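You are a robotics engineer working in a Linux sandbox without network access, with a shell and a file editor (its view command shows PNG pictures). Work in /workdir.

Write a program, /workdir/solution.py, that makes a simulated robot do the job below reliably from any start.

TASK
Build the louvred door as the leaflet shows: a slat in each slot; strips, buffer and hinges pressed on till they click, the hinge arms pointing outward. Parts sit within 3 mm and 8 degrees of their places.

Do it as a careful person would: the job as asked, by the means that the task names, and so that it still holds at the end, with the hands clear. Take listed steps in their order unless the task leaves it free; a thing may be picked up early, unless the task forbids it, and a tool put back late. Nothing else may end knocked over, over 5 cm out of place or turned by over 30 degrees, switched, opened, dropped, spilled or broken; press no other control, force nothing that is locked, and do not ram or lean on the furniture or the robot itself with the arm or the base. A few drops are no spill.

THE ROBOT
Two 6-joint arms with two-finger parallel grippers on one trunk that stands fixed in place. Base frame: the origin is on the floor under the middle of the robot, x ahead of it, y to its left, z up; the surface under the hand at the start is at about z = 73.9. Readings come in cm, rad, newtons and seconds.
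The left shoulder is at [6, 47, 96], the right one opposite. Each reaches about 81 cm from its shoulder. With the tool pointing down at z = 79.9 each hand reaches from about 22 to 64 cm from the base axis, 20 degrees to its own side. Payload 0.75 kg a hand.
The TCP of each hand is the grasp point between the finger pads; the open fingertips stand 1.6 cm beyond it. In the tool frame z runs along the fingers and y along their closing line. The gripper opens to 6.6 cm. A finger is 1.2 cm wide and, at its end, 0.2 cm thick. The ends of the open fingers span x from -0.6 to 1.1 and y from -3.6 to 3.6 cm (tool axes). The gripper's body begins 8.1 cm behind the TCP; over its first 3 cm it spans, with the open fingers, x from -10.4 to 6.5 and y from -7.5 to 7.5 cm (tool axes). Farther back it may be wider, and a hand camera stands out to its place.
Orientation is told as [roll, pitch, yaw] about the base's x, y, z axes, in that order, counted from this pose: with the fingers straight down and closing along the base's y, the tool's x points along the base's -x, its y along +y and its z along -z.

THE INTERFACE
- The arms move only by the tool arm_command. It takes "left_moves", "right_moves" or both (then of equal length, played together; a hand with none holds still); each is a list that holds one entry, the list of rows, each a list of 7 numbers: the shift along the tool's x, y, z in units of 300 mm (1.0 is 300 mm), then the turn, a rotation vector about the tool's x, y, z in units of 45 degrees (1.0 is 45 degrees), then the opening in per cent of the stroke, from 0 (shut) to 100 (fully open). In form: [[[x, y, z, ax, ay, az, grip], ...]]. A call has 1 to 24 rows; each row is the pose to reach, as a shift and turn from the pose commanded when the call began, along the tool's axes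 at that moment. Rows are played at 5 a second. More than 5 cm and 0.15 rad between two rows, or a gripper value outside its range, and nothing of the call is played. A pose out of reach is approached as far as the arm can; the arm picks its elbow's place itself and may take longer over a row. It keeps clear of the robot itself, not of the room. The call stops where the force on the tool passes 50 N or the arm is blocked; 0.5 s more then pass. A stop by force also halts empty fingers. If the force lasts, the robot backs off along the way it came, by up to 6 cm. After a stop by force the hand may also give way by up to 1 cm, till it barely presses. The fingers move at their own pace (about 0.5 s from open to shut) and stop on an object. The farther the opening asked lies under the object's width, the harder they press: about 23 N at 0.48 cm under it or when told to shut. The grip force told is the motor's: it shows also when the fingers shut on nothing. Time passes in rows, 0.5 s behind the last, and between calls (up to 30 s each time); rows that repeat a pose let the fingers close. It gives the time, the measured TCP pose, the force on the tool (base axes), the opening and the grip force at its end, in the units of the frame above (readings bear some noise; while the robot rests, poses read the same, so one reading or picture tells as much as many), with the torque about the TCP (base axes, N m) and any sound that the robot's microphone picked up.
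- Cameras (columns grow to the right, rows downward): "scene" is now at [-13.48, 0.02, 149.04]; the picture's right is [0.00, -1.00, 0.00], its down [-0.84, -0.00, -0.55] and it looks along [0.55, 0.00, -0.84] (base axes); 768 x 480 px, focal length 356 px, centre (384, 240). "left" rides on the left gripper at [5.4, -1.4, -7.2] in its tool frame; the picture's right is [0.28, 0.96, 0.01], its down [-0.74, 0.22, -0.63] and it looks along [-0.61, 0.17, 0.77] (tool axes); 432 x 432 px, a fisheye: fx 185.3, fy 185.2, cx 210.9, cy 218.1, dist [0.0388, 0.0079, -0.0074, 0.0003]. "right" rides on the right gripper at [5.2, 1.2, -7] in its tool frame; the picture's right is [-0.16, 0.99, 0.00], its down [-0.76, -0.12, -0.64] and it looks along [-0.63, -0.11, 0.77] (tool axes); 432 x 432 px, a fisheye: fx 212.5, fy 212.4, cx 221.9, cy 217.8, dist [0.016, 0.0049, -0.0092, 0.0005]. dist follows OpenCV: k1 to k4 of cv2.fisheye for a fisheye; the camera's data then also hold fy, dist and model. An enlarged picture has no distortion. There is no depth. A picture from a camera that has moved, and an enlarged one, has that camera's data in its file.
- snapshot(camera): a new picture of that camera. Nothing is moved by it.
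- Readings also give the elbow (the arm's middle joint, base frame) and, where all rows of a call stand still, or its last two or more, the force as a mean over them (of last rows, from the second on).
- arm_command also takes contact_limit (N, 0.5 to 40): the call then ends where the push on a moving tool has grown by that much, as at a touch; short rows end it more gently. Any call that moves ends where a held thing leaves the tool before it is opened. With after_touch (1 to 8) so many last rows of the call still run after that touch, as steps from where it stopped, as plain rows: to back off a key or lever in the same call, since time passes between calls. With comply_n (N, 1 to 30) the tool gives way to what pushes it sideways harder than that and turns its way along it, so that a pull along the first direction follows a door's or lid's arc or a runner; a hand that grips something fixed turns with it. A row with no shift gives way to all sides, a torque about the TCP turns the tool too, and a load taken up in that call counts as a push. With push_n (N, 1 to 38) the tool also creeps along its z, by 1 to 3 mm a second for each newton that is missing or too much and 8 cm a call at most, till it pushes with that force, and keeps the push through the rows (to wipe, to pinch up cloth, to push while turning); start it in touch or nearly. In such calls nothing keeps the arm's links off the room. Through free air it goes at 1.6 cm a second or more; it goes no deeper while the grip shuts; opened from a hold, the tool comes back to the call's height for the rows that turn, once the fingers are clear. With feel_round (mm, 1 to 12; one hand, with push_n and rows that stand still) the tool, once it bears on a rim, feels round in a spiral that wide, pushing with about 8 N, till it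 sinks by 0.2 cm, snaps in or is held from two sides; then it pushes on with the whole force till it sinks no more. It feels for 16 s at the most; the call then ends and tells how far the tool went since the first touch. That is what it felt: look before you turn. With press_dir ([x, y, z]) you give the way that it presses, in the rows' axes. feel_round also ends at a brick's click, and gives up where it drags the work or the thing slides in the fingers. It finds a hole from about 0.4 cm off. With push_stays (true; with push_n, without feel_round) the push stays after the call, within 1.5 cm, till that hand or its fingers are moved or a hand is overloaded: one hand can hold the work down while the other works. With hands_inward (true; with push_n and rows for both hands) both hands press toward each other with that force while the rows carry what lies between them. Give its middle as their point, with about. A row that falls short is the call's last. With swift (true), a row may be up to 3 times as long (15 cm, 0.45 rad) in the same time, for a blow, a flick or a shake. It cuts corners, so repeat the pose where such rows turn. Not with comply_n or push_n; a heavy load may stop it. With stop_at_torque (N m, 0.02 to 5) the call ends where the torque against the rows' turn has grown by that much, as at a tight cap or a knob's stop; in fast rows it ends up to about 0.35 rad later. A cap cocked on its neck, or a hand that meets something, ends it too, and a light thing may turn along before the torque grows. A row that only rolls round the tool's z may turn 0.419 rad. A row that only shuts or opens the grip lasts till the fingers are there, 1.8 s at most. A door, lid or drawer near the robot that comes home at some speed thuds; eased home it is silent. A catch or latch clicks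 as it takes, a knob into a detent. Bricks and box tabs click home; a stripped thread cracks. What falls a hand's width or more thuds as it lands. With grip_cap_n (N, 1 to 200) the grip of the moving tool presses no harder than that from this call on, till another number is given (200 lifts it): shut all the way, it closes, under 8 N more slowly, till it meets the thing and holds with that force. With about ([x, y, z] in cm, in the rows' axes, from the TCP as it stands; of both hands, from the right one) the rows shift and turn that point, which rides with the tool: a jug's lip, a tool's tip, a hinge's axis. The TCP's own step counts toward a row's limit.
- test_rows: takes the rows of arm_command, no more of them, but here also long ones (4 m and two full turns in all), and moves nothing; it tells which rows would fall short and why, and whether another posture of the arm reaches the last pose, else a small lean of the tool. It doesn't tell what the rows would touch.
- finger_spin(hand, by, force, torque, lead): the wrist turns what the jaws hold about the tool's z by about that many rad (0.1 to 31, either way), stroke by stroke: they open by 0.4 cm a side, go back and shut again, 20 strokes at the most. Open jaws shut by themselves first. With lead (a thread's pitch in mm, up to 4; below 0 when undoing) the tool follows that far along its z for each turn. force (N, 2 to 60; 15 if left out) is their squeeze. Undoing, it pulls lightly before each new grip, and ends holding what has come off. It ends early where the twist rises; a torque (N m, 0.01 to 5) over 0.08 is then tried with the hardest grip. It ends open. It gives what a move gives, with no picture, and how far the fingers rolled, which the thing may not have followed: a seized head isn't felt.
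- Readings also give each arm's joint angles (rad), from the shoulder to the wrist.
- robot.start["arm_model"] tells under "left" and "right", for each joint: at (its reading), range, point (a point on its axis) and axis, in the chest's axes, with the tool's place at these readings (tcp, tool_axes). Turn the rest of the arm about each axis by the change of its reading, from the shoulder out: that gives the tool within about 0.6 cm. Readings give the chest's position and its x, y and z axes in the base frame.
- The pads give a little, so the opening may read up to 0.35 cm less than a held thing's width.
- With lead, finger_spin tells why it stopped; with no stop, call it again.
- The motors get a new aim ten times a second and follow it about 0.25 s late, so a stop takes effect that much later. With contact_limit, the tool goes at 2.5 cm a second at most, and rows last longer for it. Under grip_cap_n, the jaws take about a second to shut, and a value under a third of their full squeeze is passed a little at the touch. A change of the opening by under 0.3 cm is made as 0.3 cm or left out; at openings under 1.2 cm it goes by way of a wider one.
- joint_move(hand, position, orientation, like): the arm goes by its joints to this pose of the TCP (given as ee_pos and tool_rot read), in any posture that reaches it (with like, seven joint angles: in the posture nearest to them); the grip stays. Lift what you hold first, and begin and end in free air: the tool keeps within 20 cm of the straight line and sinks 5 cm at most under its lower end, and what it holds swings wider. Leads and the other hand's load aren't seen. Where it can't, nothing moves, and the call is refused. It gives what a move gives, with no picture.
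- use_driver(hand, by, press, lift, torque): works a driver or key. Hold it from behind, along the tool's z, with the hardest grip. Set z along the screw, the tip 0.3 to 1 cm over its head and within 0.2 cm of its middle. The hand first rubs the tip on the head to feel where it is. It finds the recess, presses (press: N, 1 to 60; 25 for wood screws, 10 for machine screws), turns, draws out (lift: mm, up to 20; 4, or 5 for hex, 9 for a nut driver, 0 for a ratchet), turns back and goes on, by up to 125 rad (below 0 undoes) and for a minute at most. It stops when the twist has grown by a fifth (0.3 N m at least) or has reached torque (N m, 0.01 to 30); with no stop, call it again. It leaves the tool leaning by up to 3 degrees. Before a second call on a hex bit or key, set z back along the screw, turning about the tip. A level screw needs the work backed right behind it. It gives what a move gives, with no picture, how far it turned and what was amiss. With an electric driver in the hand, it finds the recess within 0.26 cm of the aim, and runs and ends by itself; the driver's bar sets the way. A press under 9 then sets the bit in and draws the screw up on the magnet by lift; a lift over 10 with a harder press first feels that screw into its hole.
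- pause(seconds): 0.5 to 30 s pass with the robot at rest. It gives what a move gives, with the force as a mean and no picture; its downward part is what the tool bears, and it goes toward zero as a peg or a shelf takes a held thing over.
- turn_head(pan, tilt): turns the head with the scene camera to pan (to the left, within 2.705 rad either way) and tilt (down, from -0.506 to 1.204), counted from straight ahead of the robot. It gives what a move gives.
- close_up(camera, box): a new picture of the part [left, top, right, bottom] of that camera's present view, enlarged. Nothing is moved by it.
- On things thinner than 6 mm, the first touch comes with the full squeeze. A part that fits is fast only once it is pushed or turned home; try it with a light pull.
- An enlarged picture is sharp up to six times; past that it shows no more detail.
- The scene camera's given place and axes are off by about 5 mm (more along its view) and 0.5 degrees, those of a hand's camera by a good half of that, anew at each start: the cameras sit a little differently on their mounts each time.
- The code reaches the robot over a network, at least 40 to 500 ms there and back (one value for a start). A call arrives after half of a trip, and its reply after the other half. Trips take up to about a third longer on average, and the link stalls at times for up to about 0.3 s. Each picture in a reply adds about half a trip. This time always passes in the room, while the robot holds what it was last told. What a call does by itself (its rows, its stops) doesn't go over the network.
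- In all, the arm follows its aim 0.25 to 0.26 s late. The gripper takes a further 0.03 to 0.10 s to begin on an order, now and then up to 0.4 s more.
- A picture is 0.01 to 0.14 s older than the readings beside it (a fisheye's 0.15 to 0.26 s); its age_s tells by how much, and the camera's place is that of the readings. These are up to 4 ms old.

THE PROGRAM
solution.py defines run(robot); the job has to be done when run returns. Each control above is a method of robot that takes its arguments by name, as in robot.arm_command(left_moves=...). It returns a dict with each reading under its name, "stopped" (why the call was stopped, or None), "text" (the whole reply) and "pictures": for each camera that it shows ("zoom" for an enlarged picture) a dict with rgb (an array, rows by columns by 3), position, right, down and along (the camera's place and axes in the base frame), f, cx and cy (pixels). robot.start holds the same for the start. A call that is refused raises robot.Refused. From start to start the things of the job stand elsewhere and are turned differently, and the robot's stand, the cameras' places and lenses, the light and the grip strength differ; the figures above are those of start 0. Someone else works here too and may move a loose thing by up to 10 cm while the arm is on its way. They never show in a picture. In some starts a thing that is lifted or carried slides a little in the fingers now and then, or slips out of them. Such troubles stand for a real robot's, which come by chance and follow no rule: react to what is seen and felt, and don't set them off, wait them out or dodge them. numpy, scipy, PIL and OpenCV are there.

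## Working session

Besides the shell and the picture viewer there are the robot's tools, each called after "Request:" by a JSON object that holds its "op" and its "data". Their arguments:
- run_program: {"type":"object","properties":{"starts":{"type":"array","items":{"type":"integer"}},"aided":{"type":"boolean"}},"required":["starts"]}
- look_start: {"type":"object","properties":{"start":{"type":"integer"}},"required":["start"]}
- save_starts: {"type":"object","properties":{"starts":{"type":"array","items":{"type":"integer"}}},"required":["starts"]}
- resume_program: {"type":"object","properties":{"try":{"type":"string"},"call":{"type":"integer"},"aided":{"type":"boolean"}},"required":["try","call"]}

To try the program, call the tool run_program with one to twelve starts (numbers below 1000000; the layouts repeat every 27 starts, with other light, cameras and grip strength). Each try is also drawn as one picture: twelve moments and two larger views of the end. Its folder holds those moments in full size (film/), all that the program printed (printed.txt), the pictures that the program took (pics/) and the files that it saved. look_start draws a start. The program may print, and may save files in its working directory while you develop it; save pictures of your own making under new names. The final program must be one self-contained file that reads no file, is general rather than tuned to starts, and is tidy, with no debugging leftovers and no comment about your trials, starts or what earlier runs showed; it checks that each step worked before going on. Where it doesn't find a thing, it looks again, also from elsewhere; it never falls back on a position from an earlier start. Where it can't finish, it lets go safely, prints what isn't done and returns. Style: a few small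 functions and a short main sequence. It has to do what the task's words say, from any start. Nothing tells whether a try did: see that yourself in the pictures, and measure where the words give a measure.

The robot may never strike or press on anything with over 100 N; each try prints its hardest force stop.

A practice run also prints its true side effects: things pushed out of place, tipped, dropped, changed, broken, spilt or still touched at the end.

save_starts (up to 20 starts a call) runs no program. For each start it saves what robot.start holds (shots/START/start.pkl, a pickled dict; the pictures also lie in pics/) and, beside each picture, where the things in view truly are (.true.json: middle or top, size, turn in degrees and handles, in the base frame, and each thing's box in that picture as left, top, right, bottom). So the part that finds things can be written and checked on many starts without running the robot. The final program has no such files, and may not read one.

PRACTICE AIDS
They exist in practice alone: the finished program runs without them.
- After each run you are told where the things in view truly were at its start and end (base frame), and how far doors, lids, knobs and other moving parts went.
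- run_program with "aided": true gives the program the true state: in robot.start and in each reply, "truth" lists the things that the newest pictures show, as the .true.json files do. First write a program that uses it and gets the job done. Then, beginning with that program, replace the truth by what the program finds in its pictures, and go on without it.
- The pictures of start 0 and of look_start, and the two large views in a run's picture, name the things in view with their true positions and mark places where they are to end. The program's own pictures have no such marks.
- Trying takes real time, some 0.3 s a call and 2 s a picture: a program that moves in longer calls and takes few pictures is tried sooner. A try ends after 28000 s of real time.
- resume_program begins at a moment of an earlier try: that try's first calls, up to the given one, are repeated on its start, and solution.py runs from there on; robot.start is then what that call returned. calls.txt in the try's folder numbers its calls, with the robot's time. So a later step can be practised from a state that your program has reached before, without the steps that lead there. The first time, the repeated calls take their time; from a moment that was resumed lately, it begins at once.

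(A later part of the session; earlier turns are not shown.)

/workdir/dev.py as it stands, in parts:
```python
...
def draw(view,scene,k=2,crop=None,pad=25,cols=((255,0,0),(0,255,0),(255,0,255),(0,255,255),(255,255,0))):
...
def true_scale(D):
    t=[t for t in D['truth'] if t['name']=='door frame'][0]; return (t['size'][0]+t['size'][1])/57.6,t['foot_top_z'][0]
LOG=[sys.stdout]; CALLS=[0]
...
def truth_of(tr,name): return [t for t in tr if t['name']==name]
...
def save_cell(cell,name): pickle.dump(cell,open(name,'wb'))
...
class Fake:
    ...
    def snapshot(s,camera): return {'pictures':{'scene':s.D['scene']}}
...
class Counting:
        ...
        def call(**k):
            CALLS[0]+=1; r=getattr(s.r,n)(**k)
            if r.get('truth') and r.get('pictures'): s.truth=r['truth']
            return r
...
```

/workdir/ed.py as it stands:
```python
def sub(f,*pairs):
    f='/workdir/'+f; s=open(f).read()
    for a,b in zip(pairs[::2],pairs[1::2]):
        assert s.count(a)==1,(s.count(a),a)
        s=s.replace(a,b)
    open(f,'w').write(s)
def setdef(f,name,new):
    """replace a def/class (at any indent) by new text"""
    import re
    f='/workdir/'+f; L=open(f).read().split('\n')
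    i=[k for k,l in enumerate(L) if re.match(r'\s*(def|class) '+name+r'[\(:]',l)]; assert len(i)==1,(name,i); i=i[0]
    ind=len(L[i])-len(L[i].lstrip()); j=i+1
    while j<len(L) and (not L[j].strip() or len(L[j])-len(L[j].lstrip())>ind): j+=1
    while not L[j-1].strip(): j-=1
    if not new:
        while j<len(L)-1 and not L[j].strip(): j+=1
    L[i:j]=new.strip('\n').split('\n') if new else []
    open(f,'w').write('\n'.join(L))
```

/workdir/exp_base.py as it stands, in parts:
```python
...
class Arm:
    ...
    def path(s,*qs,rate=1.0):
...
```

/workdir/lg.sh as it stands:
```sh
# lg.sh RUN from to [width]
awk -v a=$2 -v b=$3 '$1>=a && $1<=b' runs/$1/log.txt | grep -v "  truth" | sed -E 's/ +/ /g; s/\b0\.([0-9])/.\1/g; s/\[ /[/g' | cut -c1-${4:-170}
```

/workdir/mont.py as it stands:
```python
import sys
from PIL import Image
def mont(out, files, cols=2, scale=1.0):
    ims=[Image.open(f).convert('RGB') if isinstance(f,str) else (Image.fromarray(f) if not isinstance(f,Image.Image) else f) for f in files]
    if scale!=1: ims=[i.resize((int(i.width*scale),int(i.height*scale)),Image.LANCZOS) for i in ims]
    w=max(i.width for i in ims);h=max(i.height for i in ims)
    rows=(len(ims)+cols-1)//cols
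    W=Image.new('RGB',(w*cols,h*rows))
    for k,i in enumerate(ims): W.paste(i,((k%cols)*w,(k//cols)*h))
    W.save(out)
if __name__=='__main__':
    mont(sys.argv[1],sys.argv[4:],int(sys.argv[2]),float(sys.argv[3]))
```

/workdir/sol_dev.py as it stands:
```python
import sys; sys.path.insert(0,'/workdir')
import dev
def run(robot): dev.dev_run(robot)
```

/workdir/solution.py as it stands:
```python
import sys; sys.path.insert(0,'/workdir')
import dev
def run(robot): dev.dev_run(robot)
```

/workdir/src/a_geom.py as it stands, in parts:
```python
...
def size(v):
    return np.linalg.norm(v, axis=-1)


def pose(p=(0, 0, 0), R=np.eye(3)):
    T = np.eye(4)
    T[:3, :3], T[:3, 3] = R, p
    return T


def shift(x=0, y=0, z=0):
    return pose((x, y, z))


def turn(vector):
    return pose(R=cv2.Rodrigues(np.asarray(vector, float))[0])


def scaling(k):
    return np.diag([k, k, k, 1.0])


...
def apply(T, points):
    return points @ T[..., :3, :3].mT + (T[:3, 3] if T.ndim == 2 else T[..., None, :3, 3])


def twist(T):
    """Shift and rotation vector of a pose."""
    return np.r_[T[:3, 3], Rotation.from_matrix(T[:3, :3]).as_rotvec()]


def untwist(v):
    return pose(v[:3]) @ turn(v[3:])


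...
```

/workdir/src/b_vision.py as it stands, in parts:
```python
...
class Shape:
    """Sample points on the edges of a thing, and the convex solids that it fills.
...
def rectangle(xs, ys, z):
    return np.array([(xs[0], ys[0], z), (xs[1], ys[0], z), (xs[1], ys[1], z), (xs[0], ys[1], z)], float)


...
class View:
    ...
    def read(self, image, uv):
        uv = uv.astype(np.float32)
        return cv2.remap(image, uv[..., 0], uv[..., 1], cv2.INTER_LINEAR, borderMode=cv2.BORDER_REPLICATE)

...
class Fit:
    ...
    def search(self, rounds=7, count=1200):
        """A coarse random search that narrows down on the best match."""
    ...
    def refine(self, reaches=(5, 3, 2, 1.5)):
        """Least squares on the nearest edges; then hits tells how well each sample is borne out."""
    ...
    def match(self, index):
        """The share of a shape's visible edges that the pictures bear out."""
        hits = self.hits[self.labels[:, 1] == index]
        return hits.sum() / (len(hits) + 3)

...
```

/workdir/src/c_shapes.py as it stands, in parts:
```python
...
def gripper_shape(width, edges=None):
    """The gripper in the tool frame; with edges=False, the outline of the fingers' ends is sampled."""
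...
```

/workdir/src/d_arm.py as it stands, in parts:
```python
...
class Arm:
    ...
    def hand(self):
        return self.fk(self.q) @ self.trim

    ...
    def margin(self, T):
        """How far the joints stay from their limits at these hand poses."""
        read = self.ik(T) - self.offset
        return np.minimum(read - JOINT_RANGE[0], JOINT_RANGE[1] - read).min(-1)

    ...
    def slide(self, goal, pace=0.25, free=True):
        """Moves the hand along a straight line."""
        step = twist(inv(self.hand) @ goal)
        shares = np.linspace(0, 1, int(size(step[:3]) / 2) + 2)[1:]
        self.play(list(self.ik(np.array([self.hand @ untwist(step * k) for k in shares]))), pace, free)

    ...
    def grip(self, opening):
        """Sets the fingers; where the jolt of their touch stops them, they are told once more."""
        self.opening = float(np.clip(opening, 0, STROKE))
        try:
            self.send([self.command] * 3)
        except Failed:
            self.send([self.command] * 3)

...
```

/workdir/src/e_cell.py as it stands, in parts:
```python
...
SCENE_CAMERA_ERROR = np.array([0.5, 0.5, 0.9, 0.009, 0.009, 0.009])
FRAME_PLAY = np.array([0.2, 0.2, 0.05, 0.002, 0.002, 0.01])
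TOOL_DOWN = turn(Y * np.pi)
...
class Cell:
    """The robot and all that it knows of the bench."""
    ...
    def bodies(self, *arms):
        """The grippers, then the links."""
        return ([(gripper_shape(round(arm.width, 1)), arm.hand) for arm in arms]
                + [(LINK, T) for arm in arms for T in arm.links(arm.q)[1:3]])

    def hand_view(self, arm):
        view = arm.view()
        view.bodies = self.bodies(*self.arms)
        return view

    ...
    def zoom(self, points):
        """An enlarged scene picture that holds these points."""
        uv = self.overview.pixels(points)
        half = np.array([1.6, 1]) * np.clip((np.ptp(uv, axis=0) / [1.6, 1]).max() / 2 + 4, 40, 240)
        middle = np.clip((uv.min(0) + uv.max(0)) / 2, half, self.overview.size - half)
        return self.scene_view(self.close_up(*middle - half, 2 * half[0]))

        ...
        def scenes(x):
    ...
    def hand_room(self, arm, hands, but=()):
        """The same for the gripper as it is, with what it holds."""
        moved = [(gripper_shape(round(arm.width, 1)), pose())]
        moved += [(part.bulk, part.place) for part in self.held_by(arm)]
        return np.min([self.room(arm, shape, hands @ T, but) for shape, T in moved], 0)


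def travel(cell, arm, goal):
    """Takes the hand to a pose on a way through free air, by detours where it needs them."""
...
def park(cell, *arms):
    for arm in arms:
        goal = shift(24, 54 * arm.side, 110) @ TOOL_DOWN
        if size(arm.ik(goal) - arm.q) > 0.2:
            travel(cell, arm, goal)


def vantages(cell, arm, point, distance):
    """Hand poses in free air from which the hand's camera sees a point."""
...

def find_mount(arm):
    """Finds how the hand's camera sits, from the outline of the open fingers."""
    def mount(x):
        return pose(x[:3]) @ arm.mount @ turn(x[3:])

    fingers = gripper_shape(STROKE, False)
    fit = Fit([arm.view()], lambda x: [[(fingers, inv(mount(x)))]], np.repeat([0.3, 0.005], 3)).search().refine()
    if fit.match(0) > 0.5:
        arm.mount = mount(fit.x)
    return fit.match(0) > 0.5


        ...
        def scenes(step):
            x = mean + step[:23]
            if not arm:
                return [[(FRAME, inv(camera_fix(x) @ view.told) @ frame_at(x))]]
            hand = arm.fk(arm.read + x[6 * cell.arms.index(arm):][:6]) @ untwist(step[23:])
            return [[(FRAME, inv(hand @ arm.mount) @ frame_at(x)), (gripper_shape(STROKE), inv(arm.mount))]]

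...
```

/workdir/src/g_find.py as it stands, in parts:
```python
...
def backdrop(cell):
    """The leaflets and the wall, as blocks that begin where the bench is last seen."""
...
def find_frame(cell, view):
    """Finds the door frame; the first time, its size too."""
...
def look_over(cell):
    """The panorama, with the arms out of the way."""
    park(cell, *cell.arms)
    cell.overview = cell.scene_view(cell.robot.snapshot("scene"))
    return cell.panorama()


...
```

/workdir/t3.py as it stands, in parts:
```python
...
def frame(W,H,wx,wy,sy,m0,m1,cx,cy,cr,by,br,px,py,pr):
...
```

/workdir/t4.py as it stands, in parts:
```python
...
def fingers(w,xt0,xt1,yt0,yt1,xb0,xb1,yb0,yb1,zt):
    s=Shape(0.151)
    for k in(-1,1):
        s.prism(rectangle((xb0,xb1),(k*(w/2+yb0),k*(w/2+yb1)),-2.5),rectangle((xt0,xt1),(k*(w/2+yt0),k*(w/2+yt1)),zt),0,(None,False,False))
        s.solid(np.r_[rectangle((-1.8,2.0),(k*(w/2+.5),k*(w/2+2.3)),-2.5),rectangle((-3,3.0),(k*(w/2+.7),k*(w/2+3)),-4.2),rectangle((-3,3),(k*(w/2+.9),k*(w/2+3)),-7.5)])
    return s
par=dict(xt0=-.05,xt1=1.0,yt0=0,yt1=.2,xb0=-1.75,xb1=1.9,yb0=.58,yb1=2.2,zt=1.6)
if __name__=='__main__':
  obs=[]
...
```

```bash
cd /workdir && cat > exp_cal.py <<'E'
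import sys; sys.path.insert(0,'/workdir')
from dev import *
def run(robot):
    robot=Counting(robot); LOG[0]=open('log.txt','w'); cell=Cell(robot)
    cell.robot.call("turn_head", pan=0, tilt=0.88); pano=look_over(cell); find_frame(cell,pano); cell.fixtures=backdrop(cell)
    truth=robot.snapshot(camera='scene')['truth']
    rec=[]; zoom=cell.zoom(cell.frame.skin); c=cell.frame.pose[:3,3]
    def shot(tag,arms):
        v=[cell.hand_view(a) for a in arms]; z=cell.zoom(np.concatenate([apply(a.hand,rectangle((-4,4),(-6,6),0)) for a in arms]))
        rec.append((tag,[a.read.copy() for a in cell.arms],v,z))
    for arm in cell.arms:
        hands,visited=vantages(cell,arm,c+6*arm.side*Y,20),[]
        for _ in range(6):
            apart=np.min([size(arm.ik(hands)-q) for q in visited]+[np.full(len(hands),1.3)],0)
            travel(cell,arm,hands[np.argmax(apart-.2*size(arm.ik(hands)-arm.q))]); visited.append(arm.q); shot('frame',[arm])
        for x,y in ((30,25),(32,48),(45,38),(55,50),(60,25),(45,20)):
            hands=np.array([shift(x,y*arm.side,cell.table+12)@turn([*RANDOM.normal(0,.35,2),0])@turn(Z*RANDOM.uniform(-3.14,3.14))@TOOL_DOWN for _ in range(200)])
            hands=hands[arm.margin(hands)>.12]
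            if len(hands): hands=hands[cell.hand_room(arm,hands)>6]
            if not len(hands): continue
            travel(cell,arm,hands[0]); shot('far',[arm])
        park(cell,arm)
    for k in range(2):
        for arm in cell.arms:
            hands=np.array([shift(36,6*arm.side,96)@turn(X*arm.side*1.9)@turn([*RANDOM.normal(0,.4,2),0])@turn(Z*RANDOM.uniform(-3.14,3.14)) for _ in range(200)])
            hands=hands[arm.margin(hands)>.12]; hands=hands[cell.hand_room(arm,hands)>5]; travel(cell,arm,hands[0])
        shot('meet',cell.arms); park(cell,*cell.arms)
    save_cell((cell,zoom,pano,rec,truth),'cal.pkl')
E
cp exp_cal.py solution.py; cat > t17.py <<'E'
from dev import *
for run,f in (('022_start5','k0656_wide'),):
    cell,views,loose=pickle.load(open(f'runs/{run}/{f}.pkl','rb'))
    for a in cell.arms: print(a.name,a.q,twist(a.hand),a.hand[:3,2],a.width)
    a=cell.arms[1]; e=a.ik(shift(24,-54,110)@TOOL_DOWN); print(e)
    H=np.array([a.fk(q) for q in np.linspace(a.q,e,40)]); print(cell.hand_room(a,H)[:14],size(H[:14,:3,3]-H[0,:3,3]))
E
python t17.py; sed -n '655,658p' runs/022_start5/calls.txt | cut -c1-600; python mont.py v/m.jpg 1 0.5 runs/022_start5/f0656_taken.jpg
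```

```text
left [-0.642  0.422  1.499 -1.251  1.088 -1.186] [ 38.162   2.014 102.187   1.132  -1.819   0.938] [-0.231 -0.877 -0.422] 1.44
right [ 1.016  0.428  1.139 -0.095  1.166 -1.803] [ 36.904  -0.47  102.717  -2.749   0.419  -0.343] [ 0.283  0.292 -0.914] 4.09
[-0.37  -0.537  1.938  0.     1.741 -0.37 ]
[-0.048  0.164  1.907  3.441  4.837  5.614  7.336  8.642  8.919 12.665 30.426 30.778 31.116 31.435] [ 0.     2.177  4.327  6.45   8.543 10.606 12.638 14.636 16.6   18.528 20.42  22.274 24.089 25.864]
655 897.9 s snapshot
656 898.1 s close_up
657 900.1 s arm_command
658 901.4 s arm_command
```

View /workdir/v/m.jpg

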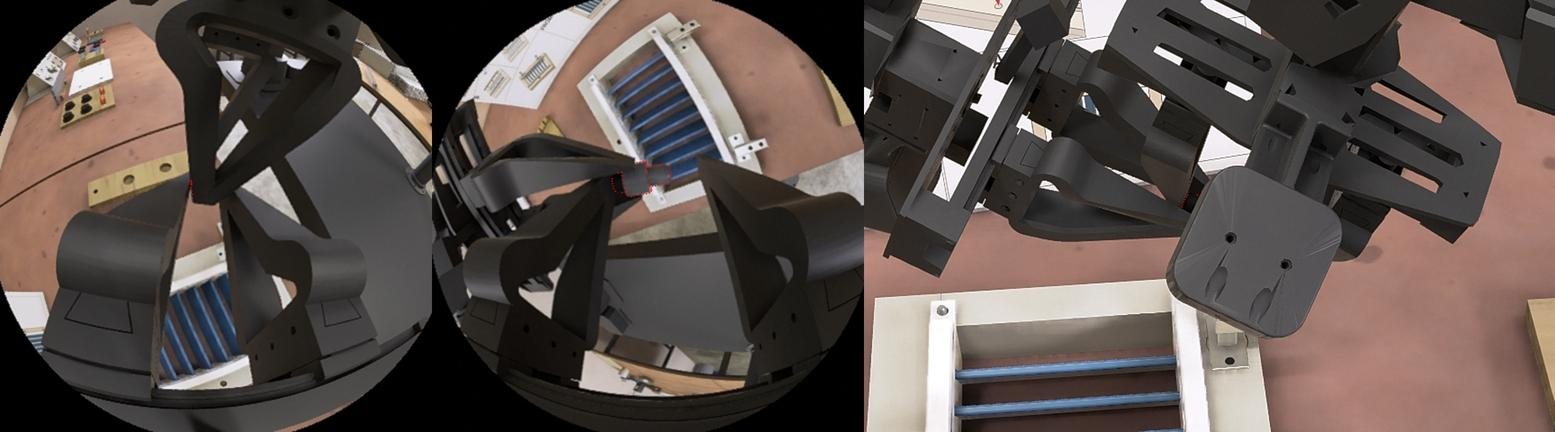

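Request:
{"op": "run_program", "data": {"starts": [6,9,1,2,5,7], "aided": true}}

```text
start 6: the program ran to its end; ended at 233 s after 139 calls; force stops 0; side effects: none; picture: runs/023_start6/film.png
truly, at the start (base frame, cm): door frame middle [38.4, -6.8, 76.6], turned -80.0 degrees; louvre slat middle [37.8, 40.9, 76.8], turned 101.0 degrees; louvre slat middle [38.4, 37.8, 76.8], turned 101.0 degrees; louvre slat middle [39.0, 34.7, 76.8], turned 101.0 degrees; louvre slat middle [39.6, 31.6, 76.8], turned 101.0 degrees; louvre slat middle [40.3, 28.5, 76.8], turned 101.0 degrees; louvre slat middle [40.9, 25.4, 76.8], turned 101.0 degrees; louvre slat middle [41.5, 22.3, 76.8], turned 101.0 degrees; louvre slat middle [42.1, 19.1, 76.8], turned 101.0 degrees; cover strip middle [50.4, -27.2, 75.2], turned 10.0 degrees; cover strip middle [50.6, -48.6, 75.2], turned 11.0 degrees; door hinge middle [64.9, -35.8, 75.8], turned 2.0 degrees; door hinge middle [66.8, -29.3, 76.5], turned 77.0 degrees; door buffer middle [53.3, -32.9, 75.1], turned -57.0 degrees; hinge holder middle [48.7, -41.7, 75.2], turned -78.0 degrees; slat rack middle [39.9, 30.0, 75.4], turned -79.0 degrees
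truly, at the end (base frame, cm): door frame middle [38.4, -6.8, 76.6], turned -80.0 degrees; louvre slat middle [37.8, 40.9, 76.8], turned 101.0 degrees; louvre slat middle [38.4, 37.8, 76.8], turned 101.0 degrees; louvre slat middle [39.0, 34.7, 76.8], turned 101.0 degrees; louvre slat middle [39.6, 31.6, 76.8], turned 101.0 degrees; louvre slat middle [40.3, 28.5, 76.8], turned 101.0 degrees; louvre slat middle [40.9, 25.4, 76.8], turned 101.0 degrees; louvre slat middle [41.5, 22.3, 76.8], turned 101.0 degrees; louvre slat middle [42.1, 19.1, 76.8], turned 101.0 degrees; cover strip middle [50.4, -27.2, 75.2], turned 10.0 degrees; cover strip middle [50.6, -48.6, 75.2], turned 11.0 degrees; door hinge middle [64.9, -35.8, 75.8], turned 2.0 degrees; door hinge middle [66.8, -29.3, 76.5], turned 77.0 degrees; door buffer middle [53.3, -32.9, 75.1], turned -57.0 degrees; corner post middle [19.5, 71.1, 81.5], turned -66.0 degrees; cupboard top middle [24.9, 59.4, 77.5], turned -165.0 degrees

start 9: the program ran to its end; ended at 277 s after 145 calls; force stops 0; side effects: none; picture: runs/023_start9/film.png
truly, at the start (base frame, cm): door frame middle [47.0, -8.0, 76.9], turned -92.0 degrees; louvre slat middle [52.6, 39.2, 77.1], turned 114.0 degrees; louvre slat middle [51.7, 36.2, 77.1], turned 114.0 degrees; louvre slat middle [50.7, 33.2, 77.1], turned 114.0 degrees; louvre slat middle [49.8, 30.2, 77.1], turned 114.0 degrees; louvre slat middle [48.9, 27.2, 77.1], turned 114.0 degrees; louvre slat middle [48.0, 24.2, 77.1], turned 114.0 degrees; louvre slat middle [47.1, 21.2, 77.1], turned 114.0 degrees; louvre slat middle [46.1, 18.2, 77.1], turned 114.0 degrees; cover strip middle [48.4, -31.1, 75.4], turned 6.0 degrees; cover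 strip middle [55.1, -35.9, 75.4], turned 2.0 degrees; door hinge middle [60.7, -51.4, 76.0], turned -88.0 degrees; door hinge middle [39.6, -52.2, 76.7], turned 19.0 degrees; door buffer middle [48.8, -53.2, 75.4], turned -118.0 degrees; slat rack middle [49.4, 28.7, 75.6], turned -107.0 degrees; hinge holder middle [49.0, -44.2, 75.5], turned -92.0 degrees
truly, at the end (base frame, cm): door frame middle [47.0, -8.0, 76.9], turned -92.0 degrees; louvre slat middle [52.6, 39.2, 77.1], turned 114.0 degrees; louvre slat middle [51.7, 36.2, 77.1], turned 114.0 degrees; louvre slat middle [50.7, 33.2, 77.1], turned 114.0 degrees; louvre slat middle [49.8, 30.2, 77.1], turned 114.0 degrees; louvre slat middle [48.9, 27.2, 77.1], turned 114.0 degrees; louvre slat middle [48.0, 24.2, 77.1], turned 114.0 degrees; louvre slat middle [47.1, 21.2, 77.1], turned 114.0 degrees; louvre slat middle [46.1, 18.2, 77.1], turned 114.0 degrees; cover strip middle [48.4, -31.1, 75.4], turned 6.0 degrees; cover strip middle [55.1, -35.9, 75.4], turned 2.0 degrees; door hinge middle [60.7, -51.4, 76.0], turned -88.0 degrees; door hinge middle [39.6, -52.2, 76.7], turned 19.0 degrees; door buffer middle [48.8, -53.2, 75.4], turned -118.0 degrees; corner post middle [40.0, 75.3, 82.1], turned -88.0 degrees; corner post middle [45.9, 75.5, 82.1], turned -88.0 degrees

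start 1: the program ran to its end; ended at 244 s after 137 calls; force stops 0; side effects: none; picture: runs/023_start1/film.png
truly, at the start (base frame, cm): door frame middle [39.7, 12.3, 76.3], turned 0.0 degrees; louvre slat middle [37.9, 53.0, 76.5], turned 100.0 degrees; louvre slat middle [38.4, 50.1, 76.5], turned 100.0 degrees; louvre slat middle [38.9, 47.2, 76.5], turned 100.0 degrees; louvre slat middle [39.5, 44.3, 76.5], turned 100.0 degrees; louvre slat middle [40.0, 41.4, 76.5], turned 100.0 degrees; louvre slat middle [40.5, 38.4, 76.5], turned 100.0 degrees; louvre slat middle [41.0, 35.5, 76.5], turned 100.0 degrees; louvre slat middle [41.5, 32.6, 76.5], turned 100.0 degrees; cover strip middle [43.2, -12.5, 74.9], turned 0.0 degrees; cover strip middle [41.2, -34.8, 74.9], turned -178.0 degrees; door hinge middle [70.3, -20.5, 76.2], turned -125.0 degrees; door hinge middle [50.4, -5.0, 75.5], turned -58.0 degrees; door buffer middle [35.3, -3.2, 74.9], turned 112.0 degrees; slat rack middle [39.7, 42.8, 75.1], turned -80.0 degrees; hinge holder middle [40.9, -28.7, 75.0], turned -87.0 degrees
truly, at the end (base frame, cm): door frame middle [39.7, 12.3, 76.3], turned 0.0 degrees; louvre slat middle [37.9, 53.0, 76.5], turned 100.0 degrees; louvre slat middle [38.4, 50.1, 76.5], turned 100.0 degrees; louvre slat middle [38.9, 47.2, 76.5], turned 100.0 degrees; louvre slat middle [39.5, 44.3, 76.5], turned 100.0 degrees; louvre slat middle [40.0, 41.4, 76.5], turned 100.0 degrees; louvre slat middle [40.5, 38.4, 76.5], turned 100.0 degrees; louvre slat middle [41.0, 35.5, 76.5], turned 100.0 degrees; louvre slat middle [41.5, 32.6, 76.5], turned 100.0 degrees; cover strip middle [43.2, -12.5, 74.9], turned 0.0 degrees; cover strip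 middle [41.2, -34.8, 74.9], turned -178.0 degrees; door hinge middle [70.3, -20.5, 76.2], turned -125.0 degrees; door hinge middle [50.4, -5.0, 75.5], turned -58.0 degrees; door buffer middle [35.3, -3.2, 74.9], turned 112.0 degrees; slat rack middle [39.7, 42.8, 75.1], turned -80.0 degrees; cupboard top middle [38.1, 70.5, 77.5], turned 171.0 degrees

start 2: the program ran to its end; ended at 261 s after 138 calls; force stops 0; side effects: none; picture: runs/023_start2/film.png
truly, at the start (base frame, cm): door frame middle [40.6, -3.1, 77.1], turned -82.0 degrees; louvre slat middle [44.6, 44.2, 77.3], turned -174.0 degrees; louvre slat middle [43.9, 41.3, 77.3], turned -174.0 degrees; louvre slat middle [43.3, 38.4, 77.3], turned -174.0 degrees; louvre slat middle [42.7, 35.4, 77.3], turned -174.0 degrees; louvre slat middle [42.1, 32.5, 77.3], turned -174.0 degrees; louvre slat middle [41.5, 29.6, 77.3], turned -174.0 degrees; louvre slat middle [40.9, 26.6, 77.3], turned -174.0 degrees; louvre slat middle [40.2, 23.7, 77.3], turned -174.0 degrees; cover strip middle [47.7, -24.3, 75.7], turned 6.0 degrees; cover strip middle [47.6, -44.1, 75.7], turned 8.0 degrees; door hinge middle [76.0, -32.6, 76.2], turned -78.0 degrees; door hinge middle [49.2, -29.5, 76.7], turned -91.0 degrees; door buffer middle [31.6, -29.8, 75.7], turned 29.0 degrees; slat rack middle [42.4, 34.0, 75.9], turned -102.0 degrees; hinge holder middle [47.0, -34.7, 75.8], turned -82.0 degrees
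truly, at the end (base frame, cm): door frame middle [40.6, -3.1, 77.1], turned -82.0 degrees; louvre slat middle [44.6, 44.2, 77.3], turned -174.0 degrees; louvre slat middle [43.9, 41.3, 77.3], turned -174.0 degrees; louvre slat middle [43.3, 38.4, 77.3], turned -174.0 degrees; louvre slat middle [42.7, 35.4, 77.3], turned -174.0 degrees; louvre slat middle [42.1, 32.5, 77.3], turned -174.0 degrees; louvre slat middle [41.5, 29.6, 77.3], turned -174.0 degrees; louvre slat middle [40.9, 26.6, 77.3], turned -174.0 degrees; louvre slat middle [40.2, 23.7, 77.3], turned -174.0 degrees; cover strip middle [47.7, -24.3, 75.7], turned 6.0 degrees; cover strip middle [47.6, -44.1, 75.7], turned 8.0 degrees; door hinge middle [76.0, -32.6, 76.2], turned -78.0 degrees; door hinge middle [49.2, -29.5, 76.7], turned -91.0 degrees; door buffer middle [31.6, -29.8, 75.7], turned 29.0 degrees; corner post middle [29.4, 75.5, 82.6], turned -73.0 degrees; cupboard top middle [38.3, 61.1, 78.2], turned -173.0 degrees

start 5: the program ran to its end; ended at 223 s after 144 calls; force stops 0; side effects: none; picture: runs/023_start5/film.png
truly, at the start (base frame, cm): door frame middle [41.3, 8.8, 76.3], turned -175.0 degrees; louvre slat middle [45.5, 56.3, 76.5], turned 105.0 degrees; louvre slat middle [46.3, 53.5, 76.5], turned 105.0 degrees; louvre slat middle [47.0, 50.8, 76.5], turned 105.0 degrees; louvre slat middle [47.8, 48.1, 76.5], turned 105.0 degrees; louvre slat middle [48.5, 45.3, 76.5], turned 105.0 degrees; louvre slat middle [49.2, 42.6, 76.5], turned 105.0 degrees; louvre slat middle [50.0, 39.9, 76.5], turned 105.0 degrees; louvre slat middle [50.7, 37.1, 76.5], turned 105.0 degrees; cover strip middle [53.9, -9.9, 75.0], turned -174.0 degrees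; cover strip middle [49.8, -14.9, 75.0], turned 4.0 degrees; door hinge middle [49.2, -23.1, 76.7], turned -86.0 degrees; door hinge middle [51.0, -31.9, 76.2], turned 137.0 degrees; door buffer middle [66.8, -22.8, 75.0], turned 30.0 degrees; slat rack middle [48.1, 46.7, 75.2], turned -75.0 degrees; hinge holder middle [44.9, -23.4, 75.0], turned -86.0 degrees
truly, at the end (base frame, cm): door frame middle [41.3, 8.8, 76.3], turned -175.0 degrees; louvre slat middle [45.5, 56.3, 76.5], turned 105.0 degrees; louvre slat middle [46.3, 53.5, 76.5], turned 105.0 degrees; louvre slat middle [47.0, 50.8, 76.5], turned 105.0 degrees; louvre slat middle [47.8, 48.1, 76.5], turned 105.0 degrees; louvre slat middle [48.5, 45.3, 76.5], turned 105.0 degrees; louvre slat middle [49.2, 42.6, 76.5], turned 105.0 degrees; louvre slat middle [50.0, 39.9, 76.5], turned 105.0 degrees; louvre slat middle [50.7, 37.1, 76.5], turned 105.0 degrees; cover strip middle [53.9, -9.9, 75.0], turned -174.0 degrees; cover strip middle [49.8, -14.9, 75.0], turned 4.0 degrees; door hinge middle [49.2, -23.1, 76.7], turned -86.0 degrees; door hinge middle [51.0, -31.9, 76.2], turned 137.0 degrees; cupboard top middle [32.4, 76.2, 77.5], turned -171.0 degrees; slat rack middle [48.1, 46.7, 75.2], turned -75.0 degrees

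start 7: the program ran to its end; ended at 228 s after 147 calls; force stops 0; side effects: none; picture: runs/023_start7/film.png
truly, at the start (base frame, cm): door frame middle [38.5, 1.7, 76.7], turned -101.0 degrees; louvre slat middle [53.5, 44.4, 76.9], turned -178.0 degrees; louvre slat middle [52.6, 41.5, 76.9], turned -177.0 degrees; louvre slat middle [53.8, 38.8, 76.9], turned -178.0 degrees; louvre slat middle [54.0, 35.9, 76.9], turned -178.0 degrees; louvre slat middle [54.1, 33.1, 76.9], turned -178.0 degrees; louvre slat middle [54.2, 30.3, 76.9], turned -178.0 degrees; louvre slat middle [54.4, 27.5, 76.9], turned -178.0 degrees; louvre slat middle [54.5, 24.7, 76.9], turned -178.0 degrees; cover strip middle [53.5, -16.5, 75.4], turned -88.0 degrees; cover strip middle [36.9, -20.3, 75.4], turned 13.0 degrees; door hinge middle [30.1, -46.8, 76.5], turned 150.0 degrees; door hinge middle [39.7, -44.7, 76.5], turned -59.0 degrees; door buffer middle [22.6, -30.3, 75.4], turned 90.0 degrees; hinge holder middle [37.1, -31.7, 75.4], turned -62.0 degrees
truly, at the end (base frame, cm): door frame middle [38.5, 1.7, 76.7], turned -101.0 degrees; louvre slat middle [53.5, 44.4, 76.9], turned -178.0 degrees; louvre slat middle [52.6, 41.5, 76.9], turned -177.0 degrees; louvre slat middle [53.8, 38.8, 76.9], turned -178.0 degrees; louvre slat middle [54.0, 35.9, 76.9], turned -178.0 degrees; louvre slat middle [54.1, 33.1, 76.9], turned -178.0 degrees; louvre slat middle [54.2, 30.3, 76.9], turned -178.0 degrees; louvre slat middle [54.4, 27.5, 76.9], turned -178.0 degrees; louvre slat middle [54.5, 24.7, 76.9], turned -178.0 degrees; cover strip middle [53.5, -16.5, 75.4], turned -88.0 degrees; cover strip middle [36.9, -20.3, 75.4], turned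 13.0 degrees; door hinge middle [30.1, -46.8, 76.5], turned 150.0 degrees; door hinge middle [39.7, -44.7, 76.5], turned -59.0 degrees; door buffer middle [22.6, -30.3, 75.4], turned 90.0 degrees; plinth clip middle [34.8, -73.3, 76.8], turned -98.0 degrees; leg plate middle [41.6, -74.2, 76.6], turned -98.0 degrees
```

```bash
cd /workdir && sed -n '645,654p' runs/022_start5/calls.txt | cut -c1-100; sh lg.sh 022_start5 612 645 200; cat > solution.py <<'E'
import sys; sys.path.insert(0,'/workdir')
from dev import *
def run(robot):
    old,_,_=pickle.load(open('/workdir/runs/022_start5/k0656_wide.pkl','rb'))
    cell=Cell(Counting(robot)); L,R=cell.arms
    def tell(a): print(a.name,a.hand[:3,3],[l[:250] for l in a.reply['text'].split('\n') if not l.startswith(('left_','right_','clock','chest','head'))])
    for a,o in zip(cell.arms,old.arms): a.offset=o.offset
    park(cell,L,R); R.grip(2.7); L.grip(2.9)
    travel(cell,R,old.arms[1].hand); tell(R)
    travel(cell,L,old.arms[0].hand@shift(z=-5)); tell(L)
    L.slide(old.arms[0].hand@shift(z=-.5)); tell(L); L.grip(1.44); R.grip(4.09); tell(R)
    print(R.q,R.ik(R.hand@shift(z=-5)))
    R.slide(R.hand@shift(z=-5)); tell(R)
E
```

```text
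645 885.1 s close_up
646 887.4 s arm_command
647 888.9 s arm_command
648 890.1 s arm_command
649 891.6 s arm_command
650 893.0 s arm_command
651 895.3 s arm_command
652 896.4 s pause
653 896.6 s snapshot
654 897.8 s pause
 614 look seated [.72] 127/178 104/142 w70 | 211/258 146/184 w78 like .7 [.02 -0. .05 -.03 0. -.01] [.01 -.01 -0. 0. -0. -0. ]
 614 misfit .21 [-.01 -.002 .061 .028 -.006 -.013]
 614 fast True
 614 ===== buffer 12
 623 find buffer 1 ['*63', '63', '63', '62'] [66.8 -22.8 74.9]
 623 pick right w2.7 at [-.1 -0. .3] z[-1. -.3 -0. ] x[-.3 1. -0. ] 11.55 0 [0. 0. 0.]
 628 look pick [.82] 52/65 40/46 w75 like .77 [.08 -.04 -.06 0. 0. -0. ]
 632 err 0 [.031 .126 -.092 -0. .007 .002]
 633 closed 2.62 2.7
 637 look lifted [.83] 56/65 0/0 w68 like .66 [-.14 -.01 .13 -.01 -0. 0. ]
 637 swap w1.5 at [0. 0. .7] z[0. -0. -1.] x[-.3 1. -0. ]
 645 look meet [.68] 8/11 46/66 8/13 w65 like .48 [.1 .01 -.13 .01 -.01 -0. ]
```

Request:
{"op": "run_program", "data": {"starts": [5], "aided": true}}

```text
start 5: the program ran to its end; ended at 28 s after 11 calls; force stops 0; side effects: none; picture: runs/024_start5/film.png
truly, at the start (base frame, cm): door frame middle [41.3, 8.8, 76.3], turned -175.0 degrees; louvre slat middle [45.5, 56.3, 76.5], turned 105.0 degrees; louvre slat middle [46.3, 53.5, 76.5], turned 105.0 degrees; louvre slat middle [47.0, 50.8, 76.5], turned 105.0 degrees; louvre slat middle [47.8, 48.1, 76.5], turned 105.0 degrees; louvre slat middle [48.5, 45.3, 76.5], turned 105.0 degrees; louvre slat middle [49.2, 42.6, 76.5], turned 105.0 degrees; louvre slat middle [50.0, 39.9, 76.5], turned 105.0 degrees; louvre slat middle [50.7, 37.1, 76.5], turned 105.0 degrees; cover strip middle [53.9, -9.9, 75.0], turned -174.0 degrees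; cover strip middle [49.8, -14.9, 75.0], turned 4.0 degrees; door hinge middle [49.2, -23.1, 76.7], turned -86.0 degrees; door hinge middle [51.0, -31.9, 76.2], turned 137.0 degrees; door buffer middle [66.8, -22.8, 75.0], turned 30.0 degrees; slat rack middle [48.1, 46.7, 75.2], turned -75.0 degrees; hinge holder middle [44.9, -23.4, 75.0], turned -86.0 degrees
truly, at the end (base frame, cm): door frame middle [41.3, 8.8, 76.3], turned -175.0 degrees; louvre slat middle [45.5, 56.3, 76.5], turned 105.0 degrees; louvre slat middle [46.3, 53.5, 76.5], turned 105.0 degrees; louvre slat middle [47.0, 50.8, 76.5], turned 105.0 degrees; louvre slat middle [47.8, 48.1, 76.5], turned 105.0 degrees; louvre slat middle [48.5, 45.3, 76.5], turned 105.0 degrees; louvre slat middle [49.2, 42.6, 76.5], turned 105.0 degrees; louvre slat middle [50.0, 39.9, 76.5], turned 105.0 degrees; louvre slat middle [50.7, 37.1, 76.5], turned 105.0 degrees; cover strip middle [53.9, -9.9, 75.0], turned -174.0 degrees; cover strip middle [49.8, -14.9, 75.0], turned 4.0 degrees; door hinge middle [49.2, -23.1, 76.7], turned -86.0 degrees; door hinge middle [51.0, -31.9, 76.2], turned 137.0 degrees; door buffer middle [66.8, -22.8, 75.0], turned 30.0 degrees; hinge holder middle [44.9, -23.4, 75.0], turned -86.0 degrees
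right [ 36.911  -0.494 102.248] ["right joints allow a turn about the tool's z of: [4.712, -1.222]"]
left [ 39.281   6.293 103.513] ["left joints allow a turn about the tool's z of: [4.189, -1.745]"]
left [ 38.456   2.724 102.64 ] ["left joints allow a turn about the tool's z of: [4.189, -1.745]"]
right [ 37.47   -0.934 102.087] ["right joints allow a turn about the tool's z of: [4.712, -1.222]"]
[ 0.998  0.436  1.141 -0.081  1.17  -1.822] [ 1.006  0.367  1.096 -0.081  1.284 -1.824]
right [ 36.324  -2.268 103.198] ["right joints allow a turn about the tool's z of: [4.712, -1.222]"]
```

```bash
cd /workdir && cp sol_dev.py solution.py
cat > t18.py <<'E'
from dev import *
def load(s): return pickle.load(open(f'/workdir/runs/023_start{s}/cal.pkl','rb'))
FING=gripper_shape(STROKE,False); BARE=gripper_shape(STROKE)
if __name__=='__main__':
  for s in (6,9,1,2,5,7):
    cell,zoom,pano,rec,truth=load(s)
    for arm in cell.arms:
        mount=lambda x: pose(x[:3])@arm.mount@turn(x[3:]); out=[]
        for tag,reads,vs,z in rec:
            for v in vs:
                if v.arm is arm:
                    f=Fit([v],lambda x:[[(FING,inv(mount(x)))]],np.repeat([.3,.005],3)).search().refine(); out.append(np.r_[f.match(0),f.x])
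        out=np.array(out); print(s,arm.name,out[0],np.median(out,0),out.std(0)[1:4])
E
python t18.py
```

```text
6 left [ 0.664  0.043 -0.152  0.127 -0.003 -0.     0.003] [ 0.664  0.038 -0.152  0.145 -0.002 -0.     0.001] [0.007 0.023 0.067]
6 right [ 0.941 -0.423 -0.273 -0.053 -0.004  0.001  0.001] [ 0.925 -0.423 -0.268 -0.068 -0.004  0.     0.001] [0.005 0.008 0.021]
9 left [ 0.965  0.22  -0.024 -0.217 -0.     0.002  0.006] [ 0.927  0.232 -0.013 -0.219 -0.     0.     0.006] [0.013 0.011 0.033]
9 right [ 0.961 -0.006  0.09   0.155 -0.     0.     0.   ] [ 0.935 -0.     0.091  0.132 -0.    -0.     0.   ] [0.006 0.01  0.019]
1 left [ 0.956 -0.335  0.254  0.232 -0.002 -0.001  0.005] [ 0.929 -0.341  0.246  0.228 -0.002 -0.     0.004] [0.005 0.007 0.009]
1 right [ 0.943  0.333 -0.105 -0.186 -0.001 -0.002  0.001] [ 0.915  0.331 -0.115 -0.216 -0.    -0.002  0.001] [0.051 0.076 0.159]
2 left [ 0.954  0.441  0.031 -0.145 -0.002  0.001 -0.001] [ 0.927  0.441  0.037 -0.158 -0.002  0.001  0.   ] [0.006 0.007 0.013]
2 right [ 0.962 -0.142 -0.187 -0.142 -0.002 -0.001  0.004] [ 0.933 -0.136 -0.193 -0.175 -0.002 -0.001  0.003] [0.009 0.015 0.019]
5 left [ 0.969  0.146 -0.07  -0.43   0.001 -0.     0.003] [ 0.923  0.135 -0.075 -0.427  0.002  0.     0.003] [0.012 0.012 0.025]
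5 right [ 0.961 -0.09  -0.145  0.026 -0.001 -0.001  0.   ] [ 0.953 -0.088 -0.152  0.024 -0.001 -0.001  0.   ] [0.01  0.01  0.019]
7 left [ 0.963 -0.164  0.332  0.038 -0.002  0.001 -0.001] [ 0.933 -0.171  0.336  0.023 -0.001  0.001 -0.001] [0.011 0.006 0.039]
7 right [ 0.942  0.258  0.19   0.264 -0.002  0.001  0.001] [ 0.936  0.257  0.186  0.246 -0.002  0.001  0.   ] [0.01  0.009 0.015]
```

```bash
cd /workdir && cat > t19.py <<'E'
from t18 import *
cell,zoom,pano,rec,truth=load(6); arm=cell.arms[0]; v=rec[0][2][0]
mount=lambda x: pose(x[:3])@arm.mount@turn(x[3:]); fs=[]
for sg in (.3,.3,.5,.5,.8,.8):
    f=Fit([v],lambda x:[[(FING,inv(mount(x)))]],np.repeat([sg,.005],3)).search().refine(); print(sg,f.match(0),f.x); fs.append(f)
print(twist(arm.mount),v.f,v.centre,v.dist)
cv2.imwrite('v/m.jpg',np.hstack([draw(v,f.scenes(f.x)[0],2)[300:700] for f in (fs[0],fs[-1])])[...,::-1])
E
python t19.py
```

```text
0.3 0.6638046877080864 [ 0.043 -0.152  0.127 -0.003 -0.     0.003]
0.3 0.6638046877080864 [ 0.043 -0.152  0.127 -0.003 -0.     0.003]
0.5 0.6650284225025584 [ 0.043 -0.156  0.133 -0.003  0.     0.003]
0.5 0.6650284225025584 [ 0.043 -0.156  0.133 -0.003  0.     0.003]
0.8 0.6641909081878131 [ 0.043 -0.156  0.131 -0.003  0.     0.003]
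0.8 0.6641909081878131 [ 0.043 -0.156  0.131 -0.003  0.     0.003]
[ 5.095 -1.147 -7.175 -0.445 -0.45   1.246] [206.1 206. ] [213.8 218.2] [-0.01  -0.01  -0.007  0.001]
```

View /workdir/v/m.jpg

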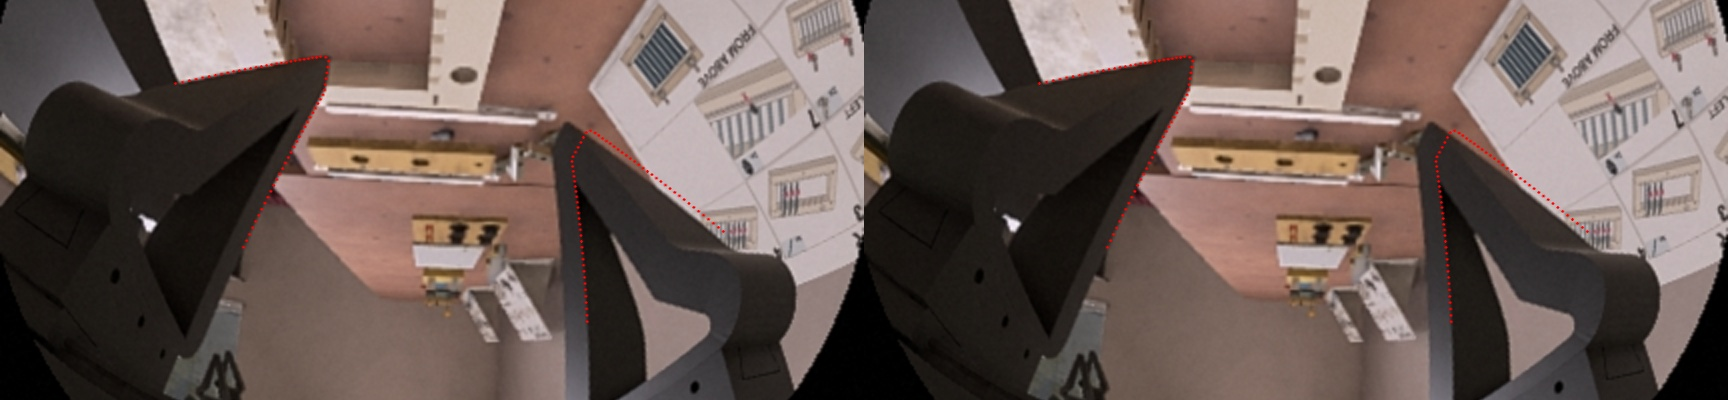

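```bash
cd /workdir && python - <<'E'
from ed import *
setdef('src/e_cell.py','find_mount','''
def find_mount(arm, view):
    """Finds how the hand's camera sits, from the outline of the open fingers."""
    def fit_from(first):
        return Fit([view], lambda x: [[(gripper_shape(STROKE, False), inv(first @ untwist(x)))]], MOUNT_ERROR).search().refine()

    firsts = [arm.mount @ shift(z=z) for z in np.linspace(-1.6, 1.6, 9)]
    fit, first = max(((fit_from(first), first) for first in firsts), key=lambda pair: pair[0].match(0))
    log("mount", fit.match(0), twist(inv(arm.mount) @ first @ untwist(fit.x)))
    if fit.match(0) > 0.75:
        arm.mount = first @ untwist(fit.x)
    return fit.match(0) > 0.75
''')
sub('src/e_cell.py','FRAME_PLAY =','MOUNT_ERROR = np.array([0.4, 0.4, 0.2, 0.005, 0.005, 0.005])\nFRAME_PLAY =')
E
cat > t20.py <<'E'
from t18 import *
LOG[0]=open(os.devnull,'w')
def setup(s):
    cell,zoom,pano,rec,truth=load(s)
    for arm in cell.arms:
        m=arm.mount; ok=find_mount(arm,[v for r in rec for v in r[2] if v.arm is arm][0]); print(s,ok,twist(inv(m)@arm.mount)[:3],end=' ')
    print()
    return cell,zoom,pano,rec,truth
class Cal:
    def __init__(s,cell):
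        s.c=cell; s.first=cell.frame.place; s.mean=np.zeros(23)
        s.spread=np.diag(np.r_[JOINT_OFFSET, JOINT_OFFSET, SCENE_CAMERA_ERROR, 1.5, 1.2, 1.2, 0.015, 0.025] ** 2)
    def frame_at(s,x): return pose(x[18:21]) @ s.first @ turn(Z * x[21]) @ scaling(s.c.scale + x[22])
    def fix(s,x): o=s.c.overview.told; return o@untwist(x[12:18])@inv(o)
    def fit(s,views,reads,frame=True,play=HAND_PLAY):
        c=s.c
        def scenes(step):
            x=s.mean+step[:23]; H=[a.fk(r+x[6*i:6*i+6])@untwist(step[23+6*i:29+6*i]) for i,(a,r) in enumerate(zip(c.arms,reads))]
            out=[]
            for v in views:
                back=inv(H[c.arms.index(v.arm)]@v.arm.mount if v.arm else s.fix(x)@v.told)
                out.append([(FRAME if frame else Shape(),back@s.frame_at(x))]+[(BARE if a is v.arm else FING,back@h) for a,h in zip(c.arms,H)]+[(sh,back@T) for sh,T in v.bodies[2:]])
            return out
        return Fit(views,scenes,block_diag(s.spread,np.diag(np.r_[play,play]**2))).search().refine()
    def take(s,f): s.mean=s.mean+f.x[:23]; s.spread=f.spread[:23,:23]
if __name__=='__main__':
  for s in map(int,sys.argv[1:]):
    cell,zoom,pano,rec,truth=setup(s); K=Cal(cell); parked=[a.read for a in cell.arms]
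    K.take(K.fit([zoom],parked)); ms=[]
    for tag,reads,vs,z in rec:
        if tag=='frame': f=K.fit(vs,reads); ms.append(f.match(0)); K.take(f)
    print(np.round(ms,2),K.mean[:12]); print(K.frame_at(K.mean)[:3,3],truth_of(truth,'door frame')[0]['centre'],truth_of(truth,'door frame')[0]['foot_top_z'][0]+3.4*(cell.scale+K.mean[22]))
    pickle.dump((cell,rec,truth,K.__dict__),open(f'/tmp/cal{s}.pkl','wb'))
    ims=[]
    for tag,reads,vs,z in rec:
        f=K.fit([z],reads,False,HAND_PLAY*2)
        for v in vs:
            i=cell.arms.index(v.arm); A,B=f.scenes(0*f.x)[0][1+i][1],f.scenes(f.x)[0][1+i][1]; d=(B[:3,3]/B[2,3]*A[2,3]-A[:3,3])[:2]
            print(tag[:2],v.arm.name[0],'%d/%d'%(100*f.match(1+i),(f.labels[:,1]==1+i).sum()),d.round(2),end='; ')
        ims.append(cv2.resize(draw(z,f.scenes(f.x)[0],1),(480,300),interpolation=cv2.INTER_AREA))
    print()
    cv2.imwrite('v/m.jpg',np.vstack([np.hstack(ims[i:i+3]) for i in (3,6)])[...,::-1])
E
python t20.py 9 6
```

```text
9 True [ 0.036 -0.031 -0.3  ] 9 True [ 0.101 -0.103  0.105] 
[0.73 0.84 0.85 0.84 0.87 0.83 0.81 0.81 0.74 0.82 0.79 0.73] [ 0.004 -0.007  0.006 -0.042 -0.04   0.038  0.008  0.001  0.001 -0.046 -0.005  0.008]
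[47.333 -8.589 78.094] [47.0, -8.0, 76.9] 78.16281247075702
fr l 89/87 [-0.02  0.04]; fr l 49/3 [-0.06 -0.02]; fr l 77/14 [-0.02 -0.02]; fr l 82/26 [ 0.06 -0.02]; fr l 81/90 [ 0.02 -0.06]; fr l 87/69 [-0.04  0.09]; fa l 85/107 [-0.02  0.04]; fa l 82/120 [-0.02  0.22]; fa l 85/134 [-0.06  0.19]; fa l 24/1 [-0.14  0.  ]; fa l 82/129 [-0.08  0.08]; fa l 89/30 [-0.04  0.02]; fr r 87/69 [ 0.04 -0.02]; fr r 0/0 [ 0. -0.]; fr r 92/127 [ 0.01 -0.  ]; fr r 92/76 [-0.01 -0.04]; fr r 80/73 [ 0.05 -0.04]; fr r 85/134 [ 0.01 -0.03]; fa r 90/79 [ 0.06 -0.05]; fa r 86/129 [ 0.13 -0.1 ]; fa r 86/109 [ 0.06 -0.06]; fa r 83/134 [ 0.12 -0.06]; fa r 77/117 [0.05 0.02]; fa r 93/58 [ 0.04 -0.1 ]; me l 77/69 [-0.02 -0.  ]; me r 91/129 [ 0.05 -0.08]; me l 90/128 [-0.04 -0.09]; me r 91/134 [-0.01 -0.03]; 
6 True [ 0.107 -0.375  0.913] 6 True [-0.099  0.443  0.23 ] 
[0.78 0.76 0.82 0.58 0.79 0.86 0.85 0.86 0.78 0.8  0.83 0.8 ] [-0.006 -0.031  0.024 -0.009 -0.029  0.001 -0.03   0.011 -0.001  0.05   0.035 -0.035]
[38.424 -7.241 77.982] [38.4, -6.8, 76.6] 77.78870834191117
fr l 55/134 [0.45 0.62]; fr l 0/0 [0. 0.]; fr l 75/106 [0.38 0.6 ]; fr l 51/134 [ 0.01 -0.13]; fr l 70/69 [-0.11 -0.23]; fr l 85/67 [0.45 0.51]; fa l 62/112 [ 0.52 -0.72]; fa l 14/129 [ 0.24 -0.16]; fa l 4/134 [ 0.18 -0.04]; fa l 24/1 [-0.15  0.  ]; fa l 82/94 [1.03 0.45]; fr r 93/69 [ 0.08 -0.18]; fr r 68/17 [0.02 0.1 ]; fr r 64/128 [ 0.4  -0.24]; fr r 76/106 [ 0.29 -0.13]; fr r 0/0 [-0.  0.]; fr r 83/134 [0.14 0.08]; fa r 71/123 [-0.2  -0.55]; fa r 41/134 [-0.92  0.02]; fa r 32/17 [0.05 0.08]; fa r 90/129 [-0.65 -0.04]; fa r 56/30 [-0.32  0.03]; fa r 89/59 [-0.04 -0.33]; me l 57/134 [0.2  0.36]; me r 85/133 [ 0.42 -0.25]; me l 53/131 [0.08 0.09]; me r 86/122 [ 0.4  -0.36]; 
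```

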